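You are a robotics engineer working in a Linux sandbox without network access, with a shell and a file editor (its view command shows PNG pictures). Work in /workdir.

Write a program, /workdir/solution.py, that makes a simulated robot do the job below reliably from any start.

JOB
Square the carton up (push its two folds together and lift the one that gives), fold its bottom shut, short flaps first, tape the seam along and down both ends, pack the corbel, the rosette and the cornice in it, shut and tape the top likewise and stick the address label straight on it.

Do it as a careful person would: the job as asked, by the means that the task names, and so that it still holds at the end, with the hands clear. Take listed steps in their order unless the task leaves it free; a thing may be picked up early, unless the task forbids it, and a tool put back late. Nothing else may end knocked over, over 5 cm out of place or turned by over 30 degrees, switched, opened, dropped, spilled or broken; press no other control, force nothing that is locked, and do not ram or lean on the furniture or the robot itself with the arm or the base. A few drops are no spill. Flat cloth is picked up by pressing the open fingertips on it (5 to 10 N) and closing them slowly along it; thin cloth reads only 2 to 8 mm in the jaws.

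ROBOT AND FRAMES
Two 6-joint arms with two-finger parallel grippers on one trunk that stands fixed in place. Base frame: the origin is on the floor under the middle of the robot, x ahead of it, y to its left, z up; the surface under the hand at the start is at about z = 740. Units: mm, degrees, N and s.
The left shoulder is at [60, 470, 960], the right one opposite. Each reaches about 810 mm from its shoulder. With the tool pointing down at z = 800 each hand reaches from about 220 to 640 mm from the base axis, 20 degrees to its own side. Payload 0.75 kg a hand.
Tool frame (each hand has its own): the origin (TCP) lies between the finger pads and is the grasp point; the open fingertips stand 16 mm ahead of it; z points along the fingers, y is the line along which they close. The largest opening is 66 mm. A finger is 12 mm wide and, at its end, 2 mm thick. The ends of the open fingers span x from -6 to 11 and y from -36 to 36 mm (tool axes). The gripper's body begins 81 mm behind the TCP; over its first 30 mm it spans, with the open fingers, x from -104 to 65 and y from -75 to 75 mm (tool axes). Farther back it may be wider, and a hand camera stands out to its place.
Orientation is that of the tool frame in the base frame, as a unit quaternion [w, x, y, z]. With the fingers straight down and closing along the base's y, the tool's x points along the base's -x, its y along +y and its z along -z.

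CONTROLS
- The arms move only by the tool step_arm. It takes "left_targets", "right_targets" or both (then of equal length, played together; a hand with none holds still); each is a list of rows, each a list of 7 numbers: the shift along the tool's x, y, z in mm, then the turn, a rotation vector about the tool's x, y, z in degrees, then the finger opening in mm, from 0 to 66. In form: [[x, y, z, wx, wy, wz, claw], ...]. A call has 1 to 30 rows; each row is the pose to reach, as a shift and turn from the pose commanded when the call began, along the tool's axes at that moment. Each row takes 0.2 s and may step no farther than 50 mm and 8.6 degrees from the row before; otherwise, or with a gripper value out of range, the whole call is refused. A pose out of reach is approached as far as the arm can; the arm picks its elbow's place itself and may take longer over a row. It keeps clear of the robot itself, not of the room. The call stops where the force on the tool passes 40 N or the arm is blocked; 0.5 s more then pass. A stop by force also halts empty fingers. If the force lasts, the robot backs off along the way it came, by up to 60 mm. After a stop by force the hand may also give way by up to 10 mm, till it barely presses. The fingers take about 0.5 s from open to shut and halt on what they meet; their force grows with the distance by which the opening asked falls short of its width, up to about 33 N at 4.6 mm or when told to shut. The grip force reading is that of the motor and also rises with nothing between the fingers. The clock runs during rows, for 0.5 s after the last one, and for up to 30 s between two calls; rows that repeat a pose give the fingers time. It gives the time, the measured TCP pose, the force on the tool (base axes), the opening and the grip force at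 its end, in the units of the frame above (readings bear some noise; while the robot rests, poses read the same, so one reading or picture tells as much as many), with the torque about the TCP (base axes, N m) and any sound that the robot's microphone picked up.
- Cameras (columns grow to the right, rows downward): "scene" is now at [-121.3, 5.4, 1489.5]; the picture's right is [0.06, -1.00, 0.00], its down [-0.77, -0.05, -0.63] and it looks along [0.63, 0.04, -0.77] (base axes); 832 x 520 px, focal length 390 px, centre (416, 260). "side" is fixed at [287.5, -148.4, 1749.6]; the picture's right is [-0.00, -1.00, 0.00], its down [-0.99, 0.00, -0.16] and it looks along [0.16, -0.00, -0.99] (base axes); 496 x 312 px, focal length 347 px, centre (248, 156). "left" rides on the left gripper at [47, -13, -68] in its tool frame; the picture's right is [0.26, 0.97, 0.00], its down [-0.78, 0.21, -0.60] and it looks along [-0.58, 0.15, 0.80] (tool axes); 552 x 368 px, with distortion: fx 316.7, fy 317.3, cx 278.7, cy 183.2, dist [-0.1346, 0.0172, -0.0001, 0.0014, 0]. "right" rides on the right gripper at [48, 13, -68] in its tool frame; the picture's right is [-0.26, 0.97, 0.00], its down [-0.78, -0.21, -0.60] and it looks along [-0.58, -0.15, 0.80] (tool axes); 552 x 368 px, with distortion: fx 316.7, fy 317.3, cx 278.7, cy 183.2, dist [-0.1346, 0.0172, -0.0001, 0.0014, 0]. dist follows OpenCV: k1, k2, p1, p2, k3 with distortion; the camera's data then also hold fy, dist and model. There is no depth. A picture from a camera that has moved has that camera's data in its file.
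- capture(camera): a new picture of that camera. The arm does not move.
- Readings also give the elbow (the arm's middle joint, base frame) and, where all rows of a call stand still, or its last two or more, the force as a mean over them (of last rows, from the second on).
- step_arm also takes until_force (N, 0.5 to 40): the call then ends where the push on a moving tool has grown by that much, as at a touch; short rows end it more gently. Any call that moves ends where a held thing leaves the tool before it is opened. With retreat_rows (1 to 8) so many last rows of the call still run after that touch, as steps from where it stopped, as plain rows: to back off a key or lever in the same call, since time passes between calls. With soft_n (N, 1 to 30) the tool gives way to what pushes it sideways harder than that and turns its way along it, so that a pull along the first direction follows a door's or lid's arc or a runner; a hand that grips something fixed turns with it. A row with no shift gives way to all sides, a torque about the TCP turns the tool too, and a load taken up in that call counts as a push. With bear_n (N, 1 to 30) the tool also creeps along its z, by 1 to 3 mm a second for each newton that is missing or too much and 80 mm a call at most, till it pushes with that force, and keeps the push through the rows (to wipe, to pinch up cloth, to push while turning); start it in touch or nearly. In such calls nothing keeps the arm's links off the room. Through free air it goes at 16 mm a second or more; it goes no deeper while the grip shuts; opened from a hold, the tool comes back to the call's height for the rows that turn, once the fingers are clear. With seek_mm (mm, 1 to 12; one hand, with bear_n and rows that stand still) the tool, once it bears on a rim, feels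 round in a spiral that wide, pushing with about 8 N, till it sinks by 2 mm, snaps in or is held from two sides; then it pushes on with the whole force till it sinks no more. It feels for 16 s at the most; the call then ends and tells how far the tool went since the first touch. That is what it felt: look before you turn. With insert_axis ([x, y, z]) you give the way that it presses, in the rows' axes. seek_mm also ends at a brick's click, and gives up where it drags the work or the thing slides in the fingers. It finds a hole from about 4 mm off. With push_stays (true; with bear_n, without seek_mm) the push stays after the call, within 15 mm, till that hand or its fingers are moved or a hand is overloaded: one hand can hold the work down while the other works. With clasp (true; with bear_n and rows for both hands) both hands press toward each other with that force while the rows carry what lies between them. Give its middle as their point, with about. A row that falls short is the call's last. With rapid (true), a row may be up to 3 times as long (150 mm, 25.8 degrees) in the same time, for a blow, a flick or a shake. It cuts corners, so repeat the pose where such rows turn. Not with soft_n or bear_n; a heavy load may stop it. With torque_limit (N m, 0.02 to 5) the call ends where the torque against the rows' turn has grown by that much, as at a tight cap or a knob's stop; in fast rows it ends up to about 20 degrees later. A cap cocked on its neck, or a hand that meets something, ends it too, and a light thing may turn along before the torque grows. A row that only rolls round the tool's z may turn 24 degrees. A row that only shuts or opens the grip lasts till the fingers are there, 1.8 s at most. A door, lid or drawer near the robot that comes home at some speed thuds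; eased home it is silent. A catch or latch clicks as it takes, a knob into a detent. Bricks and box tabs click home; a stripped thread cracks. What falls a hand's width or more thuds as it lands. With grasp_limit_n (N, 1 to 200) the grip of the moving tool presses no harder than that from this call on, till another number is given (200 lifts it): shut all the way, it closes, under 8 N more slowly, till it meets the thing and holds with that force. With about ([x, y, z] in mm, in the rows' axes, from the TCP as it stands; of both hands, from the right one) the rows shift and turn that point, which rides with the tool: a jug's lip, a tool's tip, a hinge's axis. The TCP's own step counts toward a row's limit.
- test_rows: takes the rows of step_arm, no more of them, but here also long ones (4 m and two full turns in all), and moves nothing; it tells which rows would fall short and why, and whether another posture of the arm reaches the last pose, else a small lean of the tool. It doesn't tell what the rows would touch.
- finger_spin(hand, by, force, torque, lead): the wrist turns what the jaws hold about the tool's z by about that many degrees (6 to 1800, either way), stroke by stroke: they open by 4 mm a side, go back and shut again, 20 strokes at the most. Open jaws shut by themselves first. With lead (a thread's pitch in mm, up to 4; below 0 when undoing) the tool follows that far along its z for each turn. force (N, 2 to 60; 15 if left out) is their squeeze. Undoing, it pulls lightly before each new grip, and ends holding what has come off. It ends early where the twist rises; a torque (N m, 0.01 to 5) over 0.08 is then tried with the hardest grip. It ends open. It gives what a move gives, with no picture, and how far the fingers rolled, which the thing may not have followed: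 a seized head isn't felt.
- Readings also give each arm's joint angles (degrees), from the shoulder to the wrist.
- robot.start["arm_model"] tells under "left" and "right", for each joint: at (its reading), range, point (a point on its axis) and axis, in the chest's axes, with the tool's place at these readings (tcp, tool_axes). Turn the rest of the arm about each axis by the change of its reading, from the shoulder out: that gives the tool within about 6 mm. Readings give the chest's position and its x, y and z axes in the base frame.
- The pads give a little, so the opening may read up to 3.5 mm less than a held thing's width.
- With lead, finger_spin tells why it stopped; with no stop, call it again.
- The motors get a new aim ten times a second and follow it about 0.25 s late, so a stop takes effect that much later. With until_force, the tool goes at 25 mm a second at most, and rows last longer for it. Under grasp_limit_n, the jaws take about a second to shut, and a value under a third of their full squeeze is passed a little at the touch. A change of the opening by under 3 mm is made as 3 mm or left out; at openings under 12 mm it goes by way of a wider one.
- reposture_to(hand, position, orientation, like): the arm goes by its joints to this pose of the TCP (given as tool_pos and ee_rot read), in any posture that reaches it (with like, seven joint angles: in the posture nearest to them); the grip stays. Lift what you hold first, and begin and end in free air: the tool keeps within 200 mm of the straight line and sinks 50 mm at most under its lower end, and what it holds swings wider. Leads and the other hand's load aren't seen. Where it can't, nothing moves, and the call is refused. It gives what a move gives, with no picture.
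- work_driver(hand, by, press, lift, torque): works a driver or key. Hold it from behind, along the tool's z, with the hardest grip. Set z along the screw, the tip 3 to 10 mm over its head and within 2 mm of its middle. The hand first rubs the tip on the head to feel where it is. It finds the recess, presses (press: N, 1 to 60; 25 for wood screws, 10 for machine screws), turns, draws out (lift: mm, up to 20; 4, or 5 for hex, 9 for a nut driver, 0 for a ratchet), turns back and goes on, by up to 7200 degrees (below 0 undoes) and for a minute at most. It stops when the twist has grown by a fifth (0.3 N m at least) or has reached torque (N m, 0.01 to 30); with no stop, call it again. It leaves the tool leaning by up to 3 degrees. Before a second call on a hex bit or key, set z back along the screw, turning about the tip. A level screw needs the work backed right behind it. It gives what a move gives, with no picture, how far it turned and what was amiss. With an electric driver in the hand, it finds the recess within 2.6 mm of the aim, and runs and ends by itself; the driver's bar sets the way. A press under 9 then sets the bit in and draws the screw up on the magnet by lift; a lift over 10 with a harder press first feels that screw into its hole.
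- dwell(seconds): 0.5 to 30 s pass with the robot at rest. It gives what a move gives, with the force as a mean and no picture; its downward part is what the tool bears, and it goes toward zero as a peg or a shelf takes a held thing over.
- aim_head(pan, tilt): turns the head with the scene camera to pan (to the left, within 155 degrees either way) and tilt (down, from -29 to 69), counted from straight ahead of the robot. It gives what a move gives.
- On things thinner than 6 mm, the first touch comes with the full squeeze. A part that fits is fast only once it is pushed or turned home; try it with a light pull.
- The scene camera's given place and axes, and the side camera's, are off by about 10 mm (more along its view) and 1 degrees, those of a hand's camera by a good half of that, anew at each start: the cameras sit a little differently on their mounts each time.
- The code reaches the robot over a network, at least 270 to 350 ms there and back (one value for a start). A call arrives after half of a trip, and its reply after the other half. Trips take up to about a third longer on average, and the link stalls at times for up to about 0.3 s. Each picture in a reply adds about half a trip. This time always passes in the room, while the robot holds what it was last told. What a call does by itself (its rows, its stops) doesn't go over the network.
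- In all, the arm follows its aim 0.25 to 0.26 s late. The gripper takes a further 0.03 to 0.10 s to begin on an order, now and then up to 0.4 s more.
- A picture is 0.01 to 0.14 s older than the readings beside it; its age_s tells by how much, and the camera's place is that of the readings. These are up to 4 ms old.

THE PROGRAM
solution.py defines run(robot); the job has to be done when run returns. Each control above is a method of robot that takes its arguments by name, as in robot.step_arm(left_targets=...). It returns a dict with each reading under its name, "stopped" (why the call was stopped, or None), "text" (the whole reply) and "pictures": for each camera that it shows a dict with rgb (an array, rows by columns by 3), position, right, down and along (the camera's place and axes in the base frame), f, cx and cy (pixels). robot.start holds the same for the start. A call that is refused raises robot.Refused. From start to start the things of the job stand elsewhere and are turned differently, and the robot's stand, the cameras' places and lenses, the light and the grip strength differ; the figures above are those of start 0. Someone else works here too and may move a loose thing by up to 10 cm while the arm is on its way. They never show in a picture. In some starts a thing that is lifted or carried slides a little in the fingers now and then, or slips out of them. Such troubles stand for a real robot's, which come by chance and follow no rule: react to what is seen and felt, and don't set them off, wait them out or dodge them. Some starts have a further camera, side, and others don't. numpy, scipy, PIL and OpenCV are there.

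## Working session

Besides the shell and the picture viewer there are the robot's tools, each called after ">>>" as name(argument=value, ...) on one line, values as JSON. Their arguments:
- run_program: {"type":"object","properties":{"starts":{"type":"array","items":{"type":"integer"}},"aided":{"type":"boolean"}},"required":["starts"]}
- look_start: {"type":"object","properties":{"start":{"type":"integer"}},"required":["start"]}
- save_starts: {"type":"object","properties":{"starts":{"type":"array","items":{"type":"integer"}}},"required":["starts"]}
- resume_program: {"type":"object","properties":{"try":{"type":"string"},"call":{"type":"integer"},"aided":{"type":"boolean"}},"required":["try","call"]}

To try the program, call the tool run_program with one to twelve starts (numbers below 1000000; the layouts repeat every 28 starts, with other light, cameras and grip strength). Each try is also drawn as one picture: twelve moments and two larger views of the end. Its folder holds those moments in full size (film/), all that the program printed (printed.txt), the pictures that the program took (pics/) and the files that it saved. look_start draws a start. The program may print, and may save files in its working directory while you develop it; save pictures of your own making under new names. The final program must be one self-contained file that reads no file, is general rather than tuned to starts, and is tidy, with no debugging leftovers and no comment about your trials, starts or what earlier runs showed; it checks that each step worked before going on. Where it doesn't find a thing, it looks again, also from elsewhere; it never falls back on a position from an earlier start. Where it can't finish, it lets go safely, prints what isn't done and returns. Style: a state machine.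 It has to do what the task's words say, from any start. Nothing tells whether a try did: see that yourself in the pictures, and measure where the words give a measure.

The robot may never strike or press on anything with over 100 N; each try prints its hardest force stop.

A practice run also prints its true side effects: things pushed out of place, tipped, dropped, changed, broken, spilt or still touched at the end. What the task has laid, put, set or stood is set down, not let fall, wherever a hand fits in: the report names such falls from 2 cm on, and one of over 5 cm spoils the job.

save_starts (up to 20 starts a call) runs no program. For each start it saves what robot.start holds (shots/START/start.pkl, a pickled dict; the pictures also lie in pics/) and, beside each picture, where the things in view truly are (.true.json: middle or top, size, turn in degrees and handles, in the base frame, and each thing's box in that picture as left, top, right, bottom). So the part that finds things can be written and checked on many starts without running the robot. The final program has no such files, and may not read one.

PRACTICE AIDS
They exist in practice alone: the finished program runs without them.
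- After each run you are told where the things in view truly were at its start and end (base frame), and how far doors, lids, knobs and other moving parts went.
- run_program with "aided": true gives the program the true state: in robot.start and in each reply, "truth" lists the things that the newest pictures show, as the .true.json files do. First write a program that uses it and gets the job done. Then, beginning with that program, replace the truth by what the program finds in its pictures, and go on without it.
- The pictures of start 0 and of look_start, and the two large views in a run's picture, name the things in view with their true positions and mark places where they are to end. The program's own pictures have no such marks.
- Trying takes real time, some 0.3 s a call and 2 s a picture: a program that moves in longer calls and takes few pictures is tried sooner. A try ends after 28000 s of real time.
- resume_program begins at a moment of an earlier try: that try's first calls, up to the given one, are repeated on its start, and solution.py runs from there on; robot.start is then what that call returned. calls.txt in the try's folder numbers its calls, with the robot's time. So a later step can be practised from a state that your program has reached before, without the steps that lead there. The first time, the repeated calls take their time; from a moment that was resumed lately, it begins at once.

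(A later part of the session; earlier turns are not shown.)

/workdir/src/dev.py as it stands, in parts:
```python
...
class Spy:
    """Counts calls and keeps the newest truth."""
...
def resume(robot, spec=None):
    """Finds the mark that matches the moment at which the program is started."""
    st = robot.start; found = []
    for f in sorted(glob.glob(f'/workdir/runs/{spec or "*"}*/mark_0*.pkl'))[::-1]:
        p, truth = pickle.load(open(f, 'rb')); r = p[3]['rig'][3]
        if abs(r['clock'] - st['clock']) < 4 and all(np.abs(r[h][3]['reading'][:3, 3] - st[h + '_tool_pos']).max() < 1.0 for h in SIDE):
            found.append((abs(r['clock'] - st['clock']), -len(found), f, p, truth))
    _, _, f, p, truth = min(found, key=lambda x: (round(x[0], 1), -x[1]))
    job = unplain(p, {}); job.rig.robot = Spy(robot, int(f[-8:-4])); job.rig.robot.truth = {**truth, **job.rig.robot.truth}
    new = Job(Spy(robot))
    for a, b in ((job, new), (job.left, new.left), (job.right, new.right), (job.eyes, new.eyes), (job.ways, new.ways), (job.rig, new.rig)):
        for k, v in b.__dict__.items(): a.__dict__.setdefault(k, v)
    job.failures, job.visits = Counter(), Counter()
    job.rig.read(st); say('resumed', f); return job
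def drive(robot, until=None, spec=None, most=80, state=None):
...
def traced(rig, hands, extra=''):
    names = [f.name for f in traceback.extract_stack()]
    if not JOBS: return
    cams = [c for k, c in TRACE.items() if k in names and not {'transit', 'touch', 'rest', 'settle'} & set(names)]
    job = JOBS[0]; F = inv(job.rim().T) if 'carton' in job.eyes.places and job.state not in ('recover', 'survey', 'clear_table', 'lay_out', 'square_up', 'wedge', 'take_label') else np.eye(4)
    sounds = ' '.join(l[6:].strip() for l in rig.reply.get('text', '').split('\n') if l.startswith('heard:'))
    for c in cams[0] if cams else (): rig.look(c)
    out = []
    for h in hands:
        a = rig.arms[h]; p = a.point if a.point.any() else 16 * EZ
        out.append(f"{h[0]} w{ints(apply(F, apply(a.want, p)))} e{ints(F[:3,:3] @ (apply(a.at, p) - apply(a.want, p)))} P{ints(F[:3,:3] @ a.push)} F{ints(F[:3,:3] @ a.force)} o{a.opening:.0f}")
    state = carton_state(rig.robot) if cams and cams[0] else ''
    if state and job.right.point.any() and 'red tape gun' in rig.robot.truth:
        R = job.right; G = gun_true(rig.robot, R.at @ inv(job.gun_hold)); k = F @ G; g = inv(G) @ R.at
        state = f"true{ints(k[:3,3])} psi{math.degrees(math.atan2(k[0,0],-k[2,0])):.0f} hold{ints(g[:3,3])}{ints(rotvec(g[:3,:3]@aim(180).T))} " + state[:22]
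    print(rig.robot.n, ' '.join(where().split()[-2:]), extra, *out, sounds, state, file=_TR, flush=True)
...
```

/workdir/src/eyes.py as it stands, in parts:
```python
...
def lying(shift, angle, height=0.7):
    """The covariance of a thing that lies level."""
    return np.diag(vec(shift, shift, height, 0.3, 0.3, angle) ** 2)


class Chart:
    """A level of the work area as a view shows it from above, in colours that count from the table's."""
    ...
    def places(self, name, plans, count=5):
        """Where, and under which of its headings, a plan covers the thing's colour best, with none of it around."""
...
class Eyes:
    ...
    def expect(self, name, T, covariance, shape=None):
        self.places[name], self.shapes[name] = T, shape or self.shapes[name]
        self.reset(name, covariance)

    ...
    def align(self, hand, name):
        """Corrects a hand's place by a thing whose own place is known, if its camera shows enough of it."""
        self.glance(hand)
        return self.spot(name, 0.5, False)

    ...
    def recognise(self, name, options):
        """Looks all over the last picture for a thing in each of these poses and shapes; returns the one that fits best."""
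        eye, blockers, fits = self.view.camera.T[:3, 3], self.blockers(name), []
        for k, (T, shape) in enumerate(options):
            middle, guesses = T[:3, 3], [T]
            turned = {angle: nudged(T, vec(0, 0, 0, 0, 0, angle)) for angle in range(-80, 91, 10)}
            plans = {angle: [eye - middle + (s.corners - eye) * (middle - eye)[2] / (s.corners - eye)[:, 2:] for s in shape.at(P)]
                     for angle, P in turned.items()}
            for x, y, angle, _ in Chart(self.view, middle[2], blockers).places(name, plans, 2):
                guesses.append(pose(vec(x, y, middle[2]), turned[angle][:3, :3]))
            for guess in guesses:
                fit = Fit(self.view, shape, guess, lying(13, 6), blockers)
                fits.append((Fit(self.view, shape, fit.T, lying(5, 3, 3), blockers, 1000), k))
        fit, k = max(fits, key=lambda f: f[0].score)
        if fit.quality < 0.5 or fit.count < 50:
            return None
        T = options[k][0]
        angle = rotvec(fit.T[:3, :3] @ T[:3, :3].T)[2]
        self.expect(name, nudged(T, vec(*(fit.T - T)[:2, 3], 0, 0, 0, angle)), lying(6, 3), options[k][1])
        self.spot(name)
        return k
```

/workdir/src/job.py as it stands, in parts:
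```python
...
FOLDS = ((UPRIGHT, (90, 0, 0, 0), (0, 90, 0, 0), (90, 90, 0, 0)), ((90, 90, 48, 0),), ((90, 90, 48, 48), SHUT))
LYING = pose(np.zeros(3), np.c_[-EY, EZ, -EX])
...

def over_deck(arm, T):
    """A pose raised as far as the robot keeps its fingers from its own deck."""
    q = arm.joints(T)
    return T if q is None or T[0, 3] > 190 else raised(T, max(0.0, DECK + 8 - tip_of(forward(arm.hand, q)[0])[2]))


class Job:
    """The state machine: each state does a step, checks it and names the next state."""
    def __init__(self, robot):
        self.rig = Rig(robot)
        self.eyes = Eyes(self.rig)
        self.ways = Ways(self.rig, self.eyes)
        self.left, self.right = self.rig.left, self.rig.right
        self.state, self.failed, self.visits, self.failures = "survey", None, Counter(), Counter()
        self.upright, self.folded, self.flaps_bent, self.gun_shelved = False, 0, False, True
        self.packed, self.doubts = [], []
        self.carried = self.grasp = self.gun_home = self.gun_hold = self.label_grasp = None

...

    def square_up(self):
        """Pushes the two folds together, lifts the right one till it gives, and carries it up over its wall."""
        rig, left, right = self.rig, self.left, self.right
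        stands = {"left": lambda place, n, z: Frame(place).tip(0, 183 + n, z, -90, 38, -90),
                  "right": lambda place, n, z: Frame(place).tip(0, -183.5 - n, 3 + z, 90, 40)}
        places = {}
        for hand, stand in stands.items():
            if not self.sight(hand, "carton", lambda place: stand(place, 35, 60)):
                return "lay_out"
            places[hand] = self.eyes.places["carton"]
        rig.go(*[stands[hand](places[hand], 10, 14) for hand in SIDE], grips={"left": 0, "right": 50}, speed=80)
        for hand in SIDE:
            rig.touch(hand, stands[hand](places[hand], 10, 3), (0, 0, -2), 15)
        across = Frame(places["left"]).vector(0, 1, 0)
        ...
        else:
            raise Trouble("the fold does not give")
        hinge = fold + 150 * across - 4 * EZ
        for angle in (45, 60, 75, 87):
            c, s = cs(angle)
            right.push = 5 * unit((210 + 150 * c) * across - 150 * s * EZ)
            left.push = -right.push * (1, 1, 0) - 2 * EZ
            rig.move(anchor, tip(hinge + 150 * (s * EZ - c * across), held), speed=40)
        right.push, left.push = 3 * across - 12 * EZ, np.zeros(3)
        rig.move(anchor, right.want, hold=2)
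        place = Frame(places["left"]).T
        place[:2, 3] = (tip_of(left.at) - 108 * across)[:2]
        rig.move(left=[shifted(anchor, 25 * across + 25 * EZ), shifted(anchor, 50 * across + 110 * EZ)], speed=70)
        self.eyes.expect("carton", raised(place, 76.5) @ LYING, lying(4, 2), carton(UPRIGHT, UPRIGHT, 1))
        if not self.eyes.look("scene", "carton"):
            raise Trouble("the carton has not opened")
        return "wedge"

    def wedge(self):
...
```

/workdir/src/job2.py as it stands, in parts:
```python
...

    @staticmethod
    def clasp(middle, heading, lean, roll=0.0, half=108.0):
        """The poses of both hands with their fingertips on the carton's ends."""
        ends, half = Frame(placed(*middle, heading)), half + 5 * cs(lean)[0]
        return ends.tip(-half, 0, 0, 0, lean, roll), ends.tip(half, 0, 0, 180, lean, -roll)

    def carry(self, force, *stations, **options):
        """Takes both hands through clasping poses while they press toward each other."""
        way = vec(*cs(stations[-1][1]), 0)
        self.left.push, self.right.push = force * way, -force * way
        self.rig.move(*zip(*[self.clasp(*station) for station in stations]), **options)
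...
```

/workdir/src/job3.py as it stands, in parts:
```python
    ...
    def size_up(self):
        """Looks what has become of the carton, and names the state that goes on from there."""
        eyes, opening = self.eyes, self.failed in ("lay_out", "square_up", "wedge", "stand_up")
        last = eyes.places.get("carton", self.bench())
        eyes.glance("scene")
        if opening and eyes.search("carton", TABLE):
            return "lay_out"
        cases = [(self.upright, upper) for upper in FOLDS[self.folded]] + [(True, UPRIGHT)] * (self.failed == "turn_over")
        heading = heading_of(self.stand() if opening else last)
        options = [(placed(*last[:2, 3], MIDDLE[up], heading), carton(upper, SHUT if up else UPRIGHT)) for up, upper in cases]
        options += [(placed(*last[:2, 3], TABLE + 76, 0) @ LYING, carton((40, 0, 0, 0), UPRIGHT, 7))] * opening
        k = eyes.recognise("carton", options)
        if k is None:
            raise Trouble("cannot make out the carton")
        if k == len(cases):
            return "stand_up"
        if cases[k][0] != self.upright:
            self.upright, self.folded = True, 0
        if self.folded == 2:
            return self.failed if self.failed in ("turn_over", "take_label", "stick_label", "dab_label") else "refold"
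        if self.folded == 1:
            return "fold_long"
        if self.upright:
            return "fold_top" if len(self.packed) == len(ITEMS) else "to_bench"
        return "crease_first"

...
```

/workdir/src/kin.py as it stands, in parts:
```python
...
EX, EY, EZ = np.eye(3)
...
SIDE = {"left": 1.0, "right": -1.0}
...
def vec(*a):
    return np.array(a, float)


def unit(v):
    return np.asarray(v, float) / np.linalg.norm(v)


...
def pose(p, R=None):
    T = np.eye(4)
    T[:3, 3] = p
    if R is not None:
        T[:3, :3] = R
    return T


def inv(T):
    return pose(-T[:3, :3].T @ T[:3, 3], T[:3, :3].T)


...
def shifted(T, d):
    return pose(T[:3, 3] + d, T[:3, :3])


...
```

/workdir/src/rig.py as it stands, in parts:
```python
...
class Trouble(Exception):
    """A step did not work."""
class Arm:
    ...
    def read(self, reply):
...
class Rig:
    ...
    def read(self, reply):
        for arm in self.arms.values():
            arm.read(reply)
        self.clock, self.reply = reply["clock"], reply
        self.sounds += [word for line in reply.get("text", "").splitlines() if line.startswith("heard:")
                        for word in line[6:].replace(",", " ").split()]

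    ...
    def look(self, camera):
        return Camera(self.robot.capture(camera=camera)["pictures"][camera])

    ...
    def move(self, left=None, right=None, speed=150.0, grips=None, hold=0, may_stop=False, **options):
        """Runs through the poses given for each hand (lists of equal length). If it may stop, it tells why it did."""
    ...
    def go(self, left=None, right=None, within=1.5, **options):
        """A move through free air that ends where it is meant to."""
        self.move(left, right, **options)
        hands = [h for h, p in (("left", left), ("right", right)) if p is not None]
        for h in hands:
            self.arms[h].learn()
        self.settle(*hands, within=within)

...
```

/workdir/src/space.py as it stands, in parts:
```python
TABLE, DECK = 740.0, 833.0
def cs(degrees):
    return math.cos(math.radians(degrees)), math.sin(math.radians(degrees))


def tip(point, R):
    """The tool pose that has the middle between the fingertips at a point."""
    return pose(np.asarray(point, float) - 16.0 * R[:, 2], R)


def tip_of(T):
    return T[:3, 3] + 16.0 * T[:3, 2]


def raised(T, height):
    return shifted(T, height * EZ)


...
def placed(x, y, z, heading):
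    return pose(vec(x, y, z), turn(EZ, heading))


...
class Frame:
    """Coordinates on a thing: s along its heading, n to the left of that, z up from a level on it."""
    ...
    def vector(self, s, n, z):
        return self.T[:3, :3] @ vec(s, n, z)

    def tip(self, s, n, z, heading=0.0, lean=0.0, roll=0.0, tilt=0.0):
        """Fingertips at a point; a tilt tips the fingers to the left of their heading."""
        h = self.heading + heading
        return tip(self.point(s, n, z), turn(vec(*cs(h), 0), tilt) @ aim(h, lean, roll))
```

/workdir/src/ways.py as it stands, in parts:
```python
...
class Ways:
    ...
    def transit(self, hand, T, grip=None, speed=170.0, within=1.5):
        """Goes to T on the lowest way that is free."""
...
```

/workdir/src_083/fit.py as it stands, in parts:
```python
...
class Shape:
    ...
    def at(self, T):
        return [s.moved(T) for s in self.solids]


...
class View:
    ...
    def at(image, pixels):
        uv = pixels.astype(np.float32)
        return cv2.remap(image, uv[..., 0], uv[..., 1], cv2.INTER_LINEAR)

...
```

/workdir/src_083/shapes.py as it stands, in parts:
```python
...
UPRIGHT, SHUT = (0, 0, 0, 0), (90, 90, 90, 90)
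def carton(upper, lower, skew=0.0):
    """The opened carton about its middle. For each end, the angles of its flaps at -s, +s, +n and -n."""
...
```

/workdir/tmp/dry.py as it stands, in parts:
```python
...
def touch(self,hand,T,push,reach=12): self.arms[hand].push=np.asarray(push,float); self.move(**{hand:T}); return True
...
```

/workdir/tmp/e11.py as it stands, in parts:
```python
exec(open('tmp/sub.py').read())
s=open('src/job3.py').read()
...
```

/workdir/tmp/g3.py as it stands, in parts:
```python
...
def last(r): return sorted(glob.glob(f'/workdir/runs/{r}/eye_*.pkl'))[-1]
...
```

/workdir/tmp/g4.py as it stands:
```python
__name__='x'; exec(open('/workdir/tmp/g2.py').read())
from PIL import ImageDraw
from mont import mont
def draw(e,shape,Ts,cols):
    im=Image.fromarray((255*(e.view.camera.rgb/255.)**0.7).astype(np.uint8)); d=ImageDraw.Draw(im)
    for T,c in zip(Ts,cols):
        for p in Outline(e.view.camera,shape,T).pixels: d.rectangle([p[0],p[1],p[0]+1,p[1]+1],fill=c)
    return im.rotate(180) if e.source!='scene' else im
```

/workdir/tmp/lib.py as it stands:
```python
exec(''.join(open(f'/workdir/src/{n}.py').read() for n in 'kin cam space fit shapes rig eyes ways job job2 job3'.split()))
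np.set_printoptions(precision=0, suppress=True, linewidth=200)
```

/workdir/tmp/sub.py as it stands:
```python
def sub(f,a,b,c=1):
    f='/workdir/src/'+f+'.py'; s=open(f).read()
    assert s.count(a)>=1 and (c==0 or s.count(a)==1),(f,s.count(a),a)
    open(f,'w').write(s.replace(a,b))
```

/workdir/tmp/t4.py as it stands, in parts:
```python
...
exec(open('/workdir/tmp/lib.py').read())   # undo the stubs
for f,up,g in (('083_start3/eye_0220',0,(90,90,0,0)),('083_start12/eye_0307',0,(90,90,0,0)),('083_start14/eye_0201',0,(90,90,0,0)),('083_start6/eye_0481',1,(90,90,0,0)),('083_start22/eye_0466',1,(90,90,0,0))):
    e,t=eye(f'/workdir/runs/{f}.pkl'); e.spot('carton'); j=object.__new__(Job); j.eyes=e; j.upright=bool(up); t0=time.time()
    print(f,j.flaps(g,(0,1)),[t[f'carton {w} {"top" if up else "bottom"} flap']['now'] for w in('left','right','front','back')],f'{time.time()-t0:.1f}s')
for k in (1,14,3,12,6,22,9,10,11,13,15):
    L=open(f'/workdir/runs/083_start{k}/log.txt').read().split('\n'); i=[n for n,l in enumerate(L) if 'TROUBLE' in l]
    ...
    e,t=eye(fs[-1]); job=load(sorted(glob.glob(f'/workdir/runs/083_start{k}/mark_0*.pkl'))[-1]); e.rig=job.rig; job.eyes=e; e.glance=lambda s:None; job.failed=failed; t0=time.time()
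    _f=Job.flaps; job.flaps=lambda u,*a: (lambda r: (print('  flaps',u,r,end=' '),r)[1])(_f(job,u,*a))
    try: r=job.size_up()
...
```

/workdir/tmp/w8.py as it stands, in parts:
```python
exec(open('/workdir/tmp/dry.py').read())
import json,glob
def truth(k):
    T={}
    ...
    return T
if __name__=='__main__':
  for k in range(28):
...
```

```bash
cd /workdir; cat > tmp/e12.py <<'E'
exec(open('tmp/sub.py').read())
sub('eyes','''            plans = {angle: [eye - middle + (s.corners - eye) * (middle - eye)[2] / (s.corners - eye)[:, 2:] for s in shape.at(P)]
                     for angle, P in turned.items()}
            for x, y, angle, _ in Chart(self.view, middle[2], blockers).places(name, plans, 2):
                guesses.append(pose(vec(x, y, middle[2]), turned[angle][:3, :3]))
''','''            chart, top = Chart(self.view, middle[2], blockers), max(s.corners[:, 2].max() for s in shape.at(T))
            for lowest in {TABLE - 9, top - 12 if any(s.corners[:, 2].min() > top - 12 for s in shape.at(T)) else TABLE - 9}:
                plans = {angle: [eye - middle + (s.corners - eye) * (middle - eye)[2] / (s.corners - eye)[:, 2:]
                                 for s in shape.at(P) if s.corners[:, 2].min() > lowest] for angle, P in turned.items()}
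                guesses += [pose(vec(x, y, middle[2]), turned[angle][:3, :3]) for x, y, angle, _ in chart.places(name, plans, 1)]
''')
sub('job','''def over_deck(arm, T):''','''def opened(angle):
    """The pose, on the flat carton's place, of the lying carton whose short walls have risen by an angle."""
    c, s = cs(angle)
    return pose(vec(0, 75 - 76.5 * c, 76.5 * s)) @ LYING


def over_deck(arm, T):''')
sub('job','''    def square_up(self):
        """Pushes the two folds together, lifts the right one till it gives, and carries it up over its wall."""
        rig, left, right = self.rig, self.left, self.right
        stands = {"left": lambda place, n, z: Frame(place).tip(0, 183 + n, z, -90, 38, -90),
                  "right": lambda place, n, z: Frame(place).tip(0, -183.5 - n, 3 + z, 90, 40)}
''','''    @staticmethod
    def backing(place, n, z):
        """The left fingertips beside the flat carton's left fold."""
        return Frame(place).tip(0, 183 + n, z, -90, 38, -90)

    def square_up(self):
        """Pushes the two folds together, lifts the right one till it gives, and carries it up over its wall."""
        rig, left, right = self.rig, self.left, self.right
        stands = {"left": self.backing, "right": lambda place, n, z: Frame(place).tip(0, -183.5 - n, 3 + z, 90, 40)}
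''')
sub('job','''        right.push, left.push = 3 * across - 12 * EZ, np.zeros(3)
        rig.move(anchor, right.want, hold=2)
        place = Frame(places["left"]).T
        place[:2, 3] = (tip_of(left.at) - 108 * across)[:2]
        rig.move(left=[shifted(anchor, 25 * across + 25 * EZ), shifted(anchor, 50 * across + 110 * EZ)], speed=70)
        self.eyes.expect("carton", raised(place, 76.5) @ LYING, lying(4, 2), carton(UPRIGHT, UPRIGHT, 1))
        if not self.eyes.look("scene", "carton"):
            raise Trouble("the carton has not opened")
        return "wedge"
''','''        return self.hold_open(Frame(places["left"]), anchor)

    def reopen(self):
        """Takes the raised fold of a carton that has sunk back between the open right fingers, and pushes it up again."""
        rig, left, right = self.rig, self.left, self.right

        def flat():
            return Frame(self.eyes.places["carton"] @ inv(opened(self.ajar)))

        def fork(angle, back):
            (c, s), (k, m) = cs(angle), cs(angle / 2)
            depth = 15 * k / m - back
            return flat().tip(0, depth * k - 30 - 154 * c, 3 + 153 * s - depth * m, 90, 90 - max(angle / 2, 22), 90)
        self.ways.transit("left", self.backing(flat().T, 35, 60), grip=66, within=4)
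        self.eyes.align("left", "carton")
        self.ways.transit("right", fork(self.ajar, 85), grip=66, within=4)
        self.eyes.align("right", "carton")
        rig.go(self.backing(flat().T, 10, 14), fork(self.ajar, 20), grips={"left": 0, "right": 50}, speed=80)
        rig.touch("left", self.backing(flat().T, 10, 3), (0, 0, -2), 15)
        across = flat().vector(0, 1, 0)
        anchor, left.push = shifted(left.want, -6 * across), -3 * across - 3 * EZ
        rig.move(anchor, fork(self.ajar, 10), grips={"right": 30}, speed=25, hold=2)
        for angle in np.linspace(self.ajar, 87, 5):
            c, s = cs(angle)
            right.push = 6 * unit((210 + 150 * c) * across - 150 * s * EZ)
            left.push = -right.push * (1, 1, 0) - 2 * EZ
            rig.move(anchor, fork(angle, 0), speed=40)
        return self.hold_open(flat(), anchor)

    def hold_open(self, flat, anchor):
        """Has the right hand alone hold the carton open, by bearing down on its upright wall."""
        left, right, across = self.left, self.right, flat.vector(0, 1, 0)
        right.push, left.push = 3 * across - 12 * EZ, np.zeros(3)
        self.rig.move(anchor, right.want, hold=2)
        place = placed(*(tip_of(left.at) - 183 * across)[:2], TABLE, flat.heading)
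        self.rig.move(left=[shifted(anchor, 25 * across + 25 * EZ), shifted(anchor, 50 * across + 110 * EZ)], speed=70)
        self.eyes.expect("carton", place @ opened(90), lying(4, 2), carton(UPRIGHT, UPRIGHT, 1))
        if not self.eyes.look("scene", "carton"):
            raise Trouble("the carton has not opened")
        return "wedge"
''')
sub('job','self.carried = self.grasp = self.gun_home','self.ajar = self.carried = self.grasp = self.gun_home')
sub('job3','''        options += [(placed(*last[:2, 3], TABLE + 76, 0) @ LYING, carton((40, 0, 0, 0), UPRIGHT, 7))] * opening
''','''        angles = (82, 68, 56, 46, 37, 28, 19) * opening
        options += [(placed(last[0, 3], last[1, 3] - 60, TABLE, 0) @ opened(angle),
                     carton((40 if angle > 75 else 0, 0, 0, 0), UPRIGHT, 90 - angle)) for angle in angles]
''')
sub('job3','''        if k == len(cases):
            return "stand_up"
''','''        if k >= len(cases):
            self.ajar = angles[k - len(cases)]
            return "stand_up" if self.ajar > 75 else "reopen"
''')
sub('job3','self.failed in ("lay_out", "square_up", "wedge", "stand_up")','self.failed in ("lay_out", "square_up", "reopen", "wedge", "stand_up")')
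sub('job3','''        cases = [(self.upright, upper) for upper in FOLDS[self.folded]] + [(True, UPRIGHT)] * (self.failed == "turn_over")
''','''        cases = [(self.upright, upper) for upper in FOLDS[self.folded]] + [(True, UPRIGHT)] * (self.failed == "turn_over")
        cases = [(False, (40, 0, 0, 0))] if opening else cases
''')
sub('dev',"    new = Job(Spy(robot))\n","""    new = Job(Spy(robot))
    if 'left joints' not in job.eyes.errors:
        e, n = job.eyes, new.eyes; k = slice(0, 6); n.P[k, k] = e.P[k, k]; n.errors['scene'] = e.errors['scene']; e.P, e.slot, e.errors = n.P, n.slot, n.errors
        for h in SIDE: job.rig.arms[h].offsets = np.zeros(6); job.rig.arms[h].bias = np.zeros(6); e.mounts[h] = shifted(e.mounts[h], vec(1.7, -0.8 * SIDE[h], -4.4))
""")
sub('dev',"'square_up', 'wedge', 'take_label')","'square_up', 'reopen', 'wedge', 'take_label')")
E
python3 tmp/e12.py; cd tmp; python3 - <<'E'
s=open('t4.py').read()
a=s.index('for f,up,g in'); b=s.index('for k in (1,14')
s=s[:a]+s[b:]; s=s.replace('(1,14,3,12,6,22,9,10,11,13,15)','(9,10,11,13,3,6)')
s='\n'.join(l for l in s.split('\n') if '_f=Job.flaps' not in l).replace("'->',r,","'->',r,getattr(job,'ajar',0),")
open('t4.py','w').write(s)
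E
python3 t4.py | cut -c1-140
```

```text
9 stand_up -> cannot make out the carton 0 (0 0 0) h0 15s c(386 -195 745) y-55.0 t2 L=77? b[37? -0 -7? -0] t[0? -0? 0? 0?] 
10 wedge -> reopen 46 (533 -37 795) h-89 15s c(516 4 743) y-90.0 t1 L=51? b[8? 1? -3? 0?] t[0? 0? 1? 0?] 
11 square_up -> reopen 37 (424 -33 786) h-88 16s c(410 21 742) y-89.0 t0 L=40? b[0? 0? 0? 0?] t[0? -0? 0? 0?] 
13 stand_up -> stand_up 82 (361 -62 816) h-72 15s c(358 -44 743) y-73.0 t2 L=81? b[36? 0? -4? -22?] t[0? -1? 1? 0?] 
3 fold_long -> crease_first 0 (365 -151 864) h-35 6s c(411 -86 864) y146.0 t90 L=87? b[104? 1? 18? 1] t[0? -0? -1? 1?] 
6 fold_top -> fold_top 0 (389 -147 791) h-24 4s c(361 -213 790) y156.0 t90 L=91? b[90? 90? 90? 90?] t[60? 67? 2 1?] 
```

```bash
cd /workdir; ls; wc -l src/*.py; cd tmp; time V=1 python3 w10.py done 1 22 2>&1 | tail -60
```

```text
__pycache__
fm.sh
lg.sh
mk.sh
pics
runs
shots
solution.py
src
src_081
src_083
st.sh
start0
tmp
v.sh
    36 src/cam.py
   196 src/dev.py
   254 src/eyes.py
   226 src/fit.py
   449 src/job.py
   443 src/job2.py
   217 src/job3.py
   155 src/kin.py
   290 src/rig.py
    59 src/shapes.py
    87 src/space.py
   114 src/ways.py
  2526 total
### 1   take cornice right sh -34 a 0 l 50 t -6;   ! r 23 tip (482 -538 973) st575 q4 111 m2 other328 body168 tape:2019 put_gun_back:2026
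   ! r 25 tip (534 -423 980) st580 q4 101 m1 other156 body220 tape:1987
24s
### 22   take cornice left sh 0 a 0 l 38 t 0;   ! r 19 tip (558 -455 1010) st580 q4 65 m2 other222 body197 tape:1987
20s
real	0m44.766s
user	0m44.784s
sys	0m0.115s
```

```bash
cd /workdir; rm -rf src_085; cp -r src src_085; cat mk.sh; cat src/dev.py | sed -n 1,196p
```

```text
#!/bin/bash
# experiment build: library + job + dev harness + stdin
cd /workdir; cat src/kin.py src/cam.py src/space.py src/fit.py src/shapes.py src/rig.py src/eyes.py src/ways.py src/job.py src/job2.py src/job3.py src/dev.py - > solution.py; python3 -m py_compile solution.py


import pickle, os, time, sys, glob, traceback
from PIL import Image, ImageDraw
np.set_printoptions(precision=1, suppress=True, linewidth=200)
_LOG = open('log.txt', 'w')
def say(*a):
    print(*a, file=_LOG, flush=True)
def ints(v): return '(' + ' '.join(str(int(round(x))) for x in v) + ')'

class Spy:
    """Counts calls and keeps the newest truth."""
    def __init__(self, robot, n=0):
        self.r, self.n, self.start, self.Refused = robot, n, robot.start, robot.Refused
        self.truth = {}
        self.note(robot.start)
    def note(self, rep):
        for t in rep.get('truth') or []:
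            self.truth[t['name']] = dict(t, n=self.n)
    def __getattr__(self, name):
        def f(**kw):
            self.n += 1
            rep = getattr(self.r, name)(**kw)
            self.note(rep)
            if rep.get('stopped'): say('   STOP', self.n, [l[:95] for l in rep['text'].split('\n') if 'stopped' in l], where())
            for l in rep['text'].split('\n'):
                if 'sound' in l or 'heard' in l and 'rip' not in l or 'short' in l: say('   ', self.n, l[:200], where())
            return rep
        return f
def where():
    return ' '.join(f'{f.name}:{f.lineno}' for f in traceback.extract_stack() if JOB0 < f.lineno < JOB1 and f.filename == HERE and f.name != 'step')
HERE = where.__code__.co_filename
_src = open(HERE).read().split('\n')
JOB0 = [i for i, l in enumerate(_src) if l.startswith('REST = ')][0]; JOB1 = [i for i, l in enumerate(_src) if l.startswith('import pickle, os')][0]

def carton_state(spy):
    t = spy.truth
    c = t.get('carton', {})
    s = f"c{ints(c.get('centre',[]))} y{c.get('yaw')} t{c.get('tilt')}{'' if c.get('n')==spy.n else '?'} "
    k = 'carton left wall'
    if k in t: s += f"L={t[k]['now']:.0f}{'' if t[k]['n']==spy.n else '?'} "
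    for e in ('bottom', 'top'):
        s += e[0] + '['
        for w in ('left', 'right', 'front', 'back'):
            k = f'carton {w} {e} flap'
            s += (f"{t[k]['now']:.0f}{'' if t[k]['n']==spy.n else '?'} " if k in t else '- ')
        s = s[:-1] + '] '
    if 'address label' in t and LABELLOG: a=t['address label']; s=f"label{ints(a['centre'])} y{a['yaw']} t{a['tilt']} {a['foot_top_z']}{'' if a['n']==spy.n else '?'} "+s[:24]
    return s
LABELLOG=[]
def show(rig, tag, cams=('scene',)):
    for c in cams: rig.look(c)
    say(f'#{rig.robot.n} {tag}:', carton_state(rig.robot), '|', *[f"{h[0]} e{ints(a.at[:3,3]-a.want[:3,3])} F{ints(a.force)}" for h, a in rig.arms.items()])

def true_place(spy, name, T, shape):
    t = spy.truth; key = {'gun': 'red tape gun', 'label': 'address label', 'address': 'address label'}.get(name, name)
    if key not in t: return None
    a = t[key]; old = '' if a['n'] == spy.n else '?'
    if name == 'carton':
        if shape is FLAT: return vec(*(vec(*a['centre'][:2]) + 75 * vec(*cs(a['yaw']))), 740), wrap(a['yaw'] + 90 - heading_of(T)), old
        b = t.get('carton back wall')
        if b is None: return None
        return (vec(*a['centre']) + b['centre']) / 2, wrap(a['yaw'] - heading_of(T), 180), old + ('' if b['n'] == spy.n else '?')
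    if name == 'gun': G = gun_true(spy, T); return G[:3, 3], gap(G, T)[1], old
    return vec(*a['centre'][:2], a['foot_top_z'][0] + (key == 'address label')), wrap(a['yaw'] - heading_of(T), 90 if name == 'rosette' else 360), old

_fit, _spot, _glance = Eyes.fit, Eyes.spot, Eyes.glance
OV = {}
def fit_logged(self, name, *a):
    f = _fit(self, name, *a)
    if not a or f.quality > OV['fit'].quality + 0.05: OV['fit'] = f
    return f
def spot_logged(self, name, *a, **k):
    before = self.places[name]; ok = _spot(self, name, *a, **k); f = OV['fit']; T = self.places[name]; spy = self.rig.robot
    tr = true_place(spy, name, T, self.shapes[name])
    if len(f.outline.local) > 5:
        say(f"  {spy.n} {self.source[0]} {name} {'ok' if ok else 'NO'} q{f.quality:.2f} n{f.count:.0f} at{ints(T[:3,3])} h{heading_of(T):.0f} tw{ints(f.twist)}" + (f" err{ints(T[:3,3]-tr[0])} {-tr[1]:.0f}{tr[2]}" if tr else '') + (' ' + carton_state(spy) if name == 'carton' and self.shapes[name] is not FLAT else ''))
        d = ImageDraw.Draw(OV['im']); o = f.outline
        o.place(T if ok else f.T); off, s, sh = f.view.edges(o, f.shape, 2)
        for p, k, e in zip(o.pixels + .5, s, off): d.rectangle([p[0]-.5, p[1]-.5, p[0]+.4, p[1]+.4], fill=((0, 255, 0) if ok else (255, 255, 0)) if k > .4 and abs(e) < 1.5 else (255, 0, 0))
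        OV['im'].save(OV['name'], quality=90)
    return ok
def glance_logged(self, source):
    _glance(self, source)
    OV['im'] = Image.fromarray((255 * (self.view.camera.rgb / 255.) ** 0.7).astype(np.uint8)); OV['name'] = f'ov_{self.rig.robot.n:04d}_{source}.jpg'
    OV['im'].save(OV['name'], quality=90)
    pickle.dump((plain(self, {}), self.view.camera.__dict__, self.view.free > 0, self.rig.robot.truth), open(f'eye_{self.rig.robot.n:04d}.pkl', 'wb'))
Eyes.fit, Eyes.spot, Eyes.glance = fit_logged, spot_logged, glance_logged

def plain(o, memo):
    for k, v in globals().items():
        if v is o and isinstance(o, (Shape, Solid)): return ('__global', k)
    if isinstance(o, dict): return {k: plain(v, memo) for k, v in o.items()}
    if isinstance(o, list): return [plain(v, memo) for v in o]
    if type(o).__name__ in ('Spy', 'View', 'Fake'): return None
    if type(o).__name__ in globals() and hasattr(o, '__dict__'):
        if id(o) in memo: return ('__ref', id(o))
        memo[id(o)] = 1
        return ('__obj', type(o).__name__, id(o), {k: plain(v, memo) for k, v in o.__dict__.items() if k != 'reply'})
    return o
def unplain(o, memo):
    if isinstance(o, dict): return {k: unplain(v, memo) for k, v in o.items()}
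    if isinstance(o, list): return [unplain(v, memo) for v in o]
    if isinstance(o, tuple) and o and isinstance(o[0], str):
        if o[0] == '__global': return globals()[o[1]]
        if o[0] == '__ref': return memo[o[1]]
        if o[0] == '__obj':
            x = memo[o[2]] = object.__new__(globals()[o[1]]); x.__dict__.update(unplain(o[3], memo)); return x
    return o
def mark(job, name=None):
    n = job.rig.robot.n
    pickle.dump((plain(job, {}), job.rig.robot.truth), open(f'mark_{n:04d}.pkl', 'wb'))
    say(f'== {n} t{job.rig.clock:.0f} {name or job.state}'); print('==', n, job.state, file=_TR, flush=True)
def resume(robot, spec=None):
    """Finds the mark that matches the moment at which the program is started."""
    st = robot.start; found = []
    for f in sorted(glob.glob(f'/workdir/runs/{spec or "*"}*/mark_0*.pkl'))[::-1]:
        p, truth = pickle.load(open(f, 'rb')); r = p[3]['rig'][3]
        if abs(r['clock'] - st['clock']) < 4 and all(np.abs(r[h][3]['reading'][:3, 3] - st[h + '_tool_pos']).max() < 1.0 for h in SIDE):
            found.append((abs(r['clock'] - st['clock']), -len(found), f, p, truth))
    _, _, f, p, truth = min(found, key=lambda x: (round(x[0], 1), -x[1]))
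    job = unplain(p, {}); job.rig.robot = Spy(robot, int(f[-8:-4])); job.rig.robot.truth = {**truth, **job.rig.robot.truth}
    new = Job(Spy(robot))
    if 'left joints' not in job.eyes.errors:
        e, n = job.eyes, new.eyes; k = slice(0, 6); n.P[k, k] = e.P[k, k]; n.errors['scene'] = e.errors['scene']; e.P, e.slot, e.errors = n.P, n.slot, n.errors
        for h in SIDE: job.rig.arms[h].offsets = np.zeros(6); job.rig.arms[h].bias = np.zeros(6); e.mounts[h] = shifted(e.mounts[h], vec(1.7, -0.8 * SIDE[h], -4.4))
    for a, b in ((job, new), (job.left, new.left), (job.right, new.right), (job.eyes, new.eyes), (job.ways, new.ways), (job.rig, new.rig)):
        for k, v in b.__dict__.items(): a.__dict__.setdefault(k, v)
    job.failures, job.visits = Counter(), Counter()
    job.rig.read(st); say('resumed', f); return job
def drive(robot, until=None, spec=None, most=80, state=None):
    job = resume(robot, spec) if robot.start['clock'] > 1 else Job(Spy(robot))
    JOBS[:] = [job]; job.state = state or job.state
    for _ in range(most):
        if job.state in (None, until) or not hasattr(job, job.state) or sum(job.failures.values()) > PATIENCE[0]: break
        job.step(); job.rig.wait(0.5); mark(job)
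    say('END', job.state, dict(job.failures), job.doubts)
    say('bias', *[f'{h} {job.eyes.errors[h].round(1)}' for h in ('scene', 'left joints', 'right joints')], 'cpu', round(time.process_time()))
    return job
_take = Job.take
def take_logged(self, name, g):
    say('  take', name, g.hand, 'end', g.end, 'shift', g.shift, 'askew', g.askew, 'lean', g.lean, 'tilt', g.tilt); r = _take(self, name, g)
    say('  opening', self.rig.arms[g.hand].opening); return r
Job.take = take_logged
_touch = Rig.touch
def touch_logged(self, hand, T, push, *a, **k):
    r = _touch(self, hand, T, push, *a, **k); arm = self.arms[hand]
    say('  touch', self.robot.n, hand, r, 'at-T', ints(arm.at[:3, 3] - T[:3, 3]), 'tip', ints(tip_of(arm.at)), 'bias', ints(arm.bias), 'F', ints(arm.force)); return r
Rig.touch = touch_logged
def gun_true(spy, guess):
    from scipy.optimize import least_squares
    t = spy.truth['red tape gun']; c = vec(*t['centre']); d = vec(*t['handles'][0]) - c
    def res(w):
        Rm = guess[:3, :3] @ from_rotvec(w); a = Rm[:, 0]
        return np.r_[Rm @ vec(-93.7, -17.7, 0) - d, 2 * (math.degrees(math.acos(np.clip(Rm[2, 2], -1, 1))) - t['tilt']),
                     2 * math.hypot(a[0], a[1]) * wrap(math.degrees(math.atan2(a[1], a[0])) - t['yaw']) * (abs(a[2]) < 0.9), 0.01 * w]
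    return pose(c, guess[:3, :3] @ from_rotvec(least_squares(res, np.zeros(3)).x)) @ pose(vec(140.5, -49.5, 0))
TRACE = {}
JOBS = []
_TR = open('trace.txt', 'w')
_move, _fingers, _settle = Rig.move, Rig.fingers, Rig.settle
def traced(rig, hands, extra=''):
    names = [f.name for f in traceback.extract_stack()]
    if not JOBS: return
    cams = [c for k, c in TRACE.items() if k in names and not {'transit', 'touch', 'rest', 'settle'} & set(names)]
    job = JOBS[0]; F = inv(job.rim().T) if 'carton' in job.eyes.places and job.state not in ('recover', 'survey', 'clear_table', 'lay_out', 'square_up', 'reopen', 'wedge', 'take_label') else np.eye(4)
    sounds = ' '.join(l[6:].strip() for l in rig.reply.get('text', '').split('\n') if l.startswith('heard:'))
    for c in cams[0] if cams else (): rig.look(c)
    out = []
    for h in hands:
        a = rig.arms[h]; p = a.point if a.point.any() else 16 * EZ
        out.append(f"{h[0]} w{ints(apply(F, apply(a.want, p)))} e{ints(F[:3,:3] @ (apply(a.at, p) - apply(a.want, p)))} P{ints(F[:3,:3] @ a.push)} F{ints(F[:3,:3] @ a.force)} o{a.opening:.0f}")
    state = carton_state(rig.robot) if cams and cams[0] else ''
    if state and job.right.point.any() and 'red tape gun' in rig.robot.truth:
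        R = job.right; G = gun_true(rig.robot, R.at @ inv(job.gun_hold)); k = F @ G; g = inv(G) @ R.at
        state = f"true{ints(k[:3,3])} psi{math.degrees(math.atan2(k[0,0],-k[2,0])):.0f} hold{ints(g[:3,3])}{ints(rotvec(g[:3,:3]@aim(180).T))} " + state[:22]
    print(rig.robot.n, ' '.join(where().split()[-2:]), extra, *out, sounds, state, file=_TR, flush=True)
def move_logged(self, left=None, right=None, *a, **k):
    r = _move(self, left, right, *a, **k); traced(self, [h for h, p in (('left', left), ('right', right)) if p is not None], 'STOP' if r else ''); return r
def fingers_logged(self, hand, *a, **k):
    r = _fingers(self, hand, *a, **k); traced(self, [hand], f'op{r}'); return r
def settle_logged(self, *hands, **k):
    n = self.robot.n; _settle(self, *hands, **k)
    if self.robot.n > n: traced(self, hands, 'settled')
Rig.move, Rig.fingers, Rig.settle = move_logged, fingers_logged, settle_logged

_tint = Job.tape_tint
def tint_logged(job, spots):
    r = _tint(job, spots); say('  tint', job.eyes.source, ' '.join(f'{100*x:.0f}' for x in r)); return r
Job.tape_tint = tint_logged
PATIENCE = [3]
def report_logged(job, e):
    for c in ('left', 'right', 'scene'): job.rig.look(c)
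    say('  end', job.rig.robot.n, carton_state(job.rig.robot))
    say('TROUBLE', job.rig.robot.n, job.state, repr(e), ' '.join(f'{f.name}:{f.lineno}' for f in traceback.extract_tb(e.__traceback__)[1:]))
Job.report = report_logged
```

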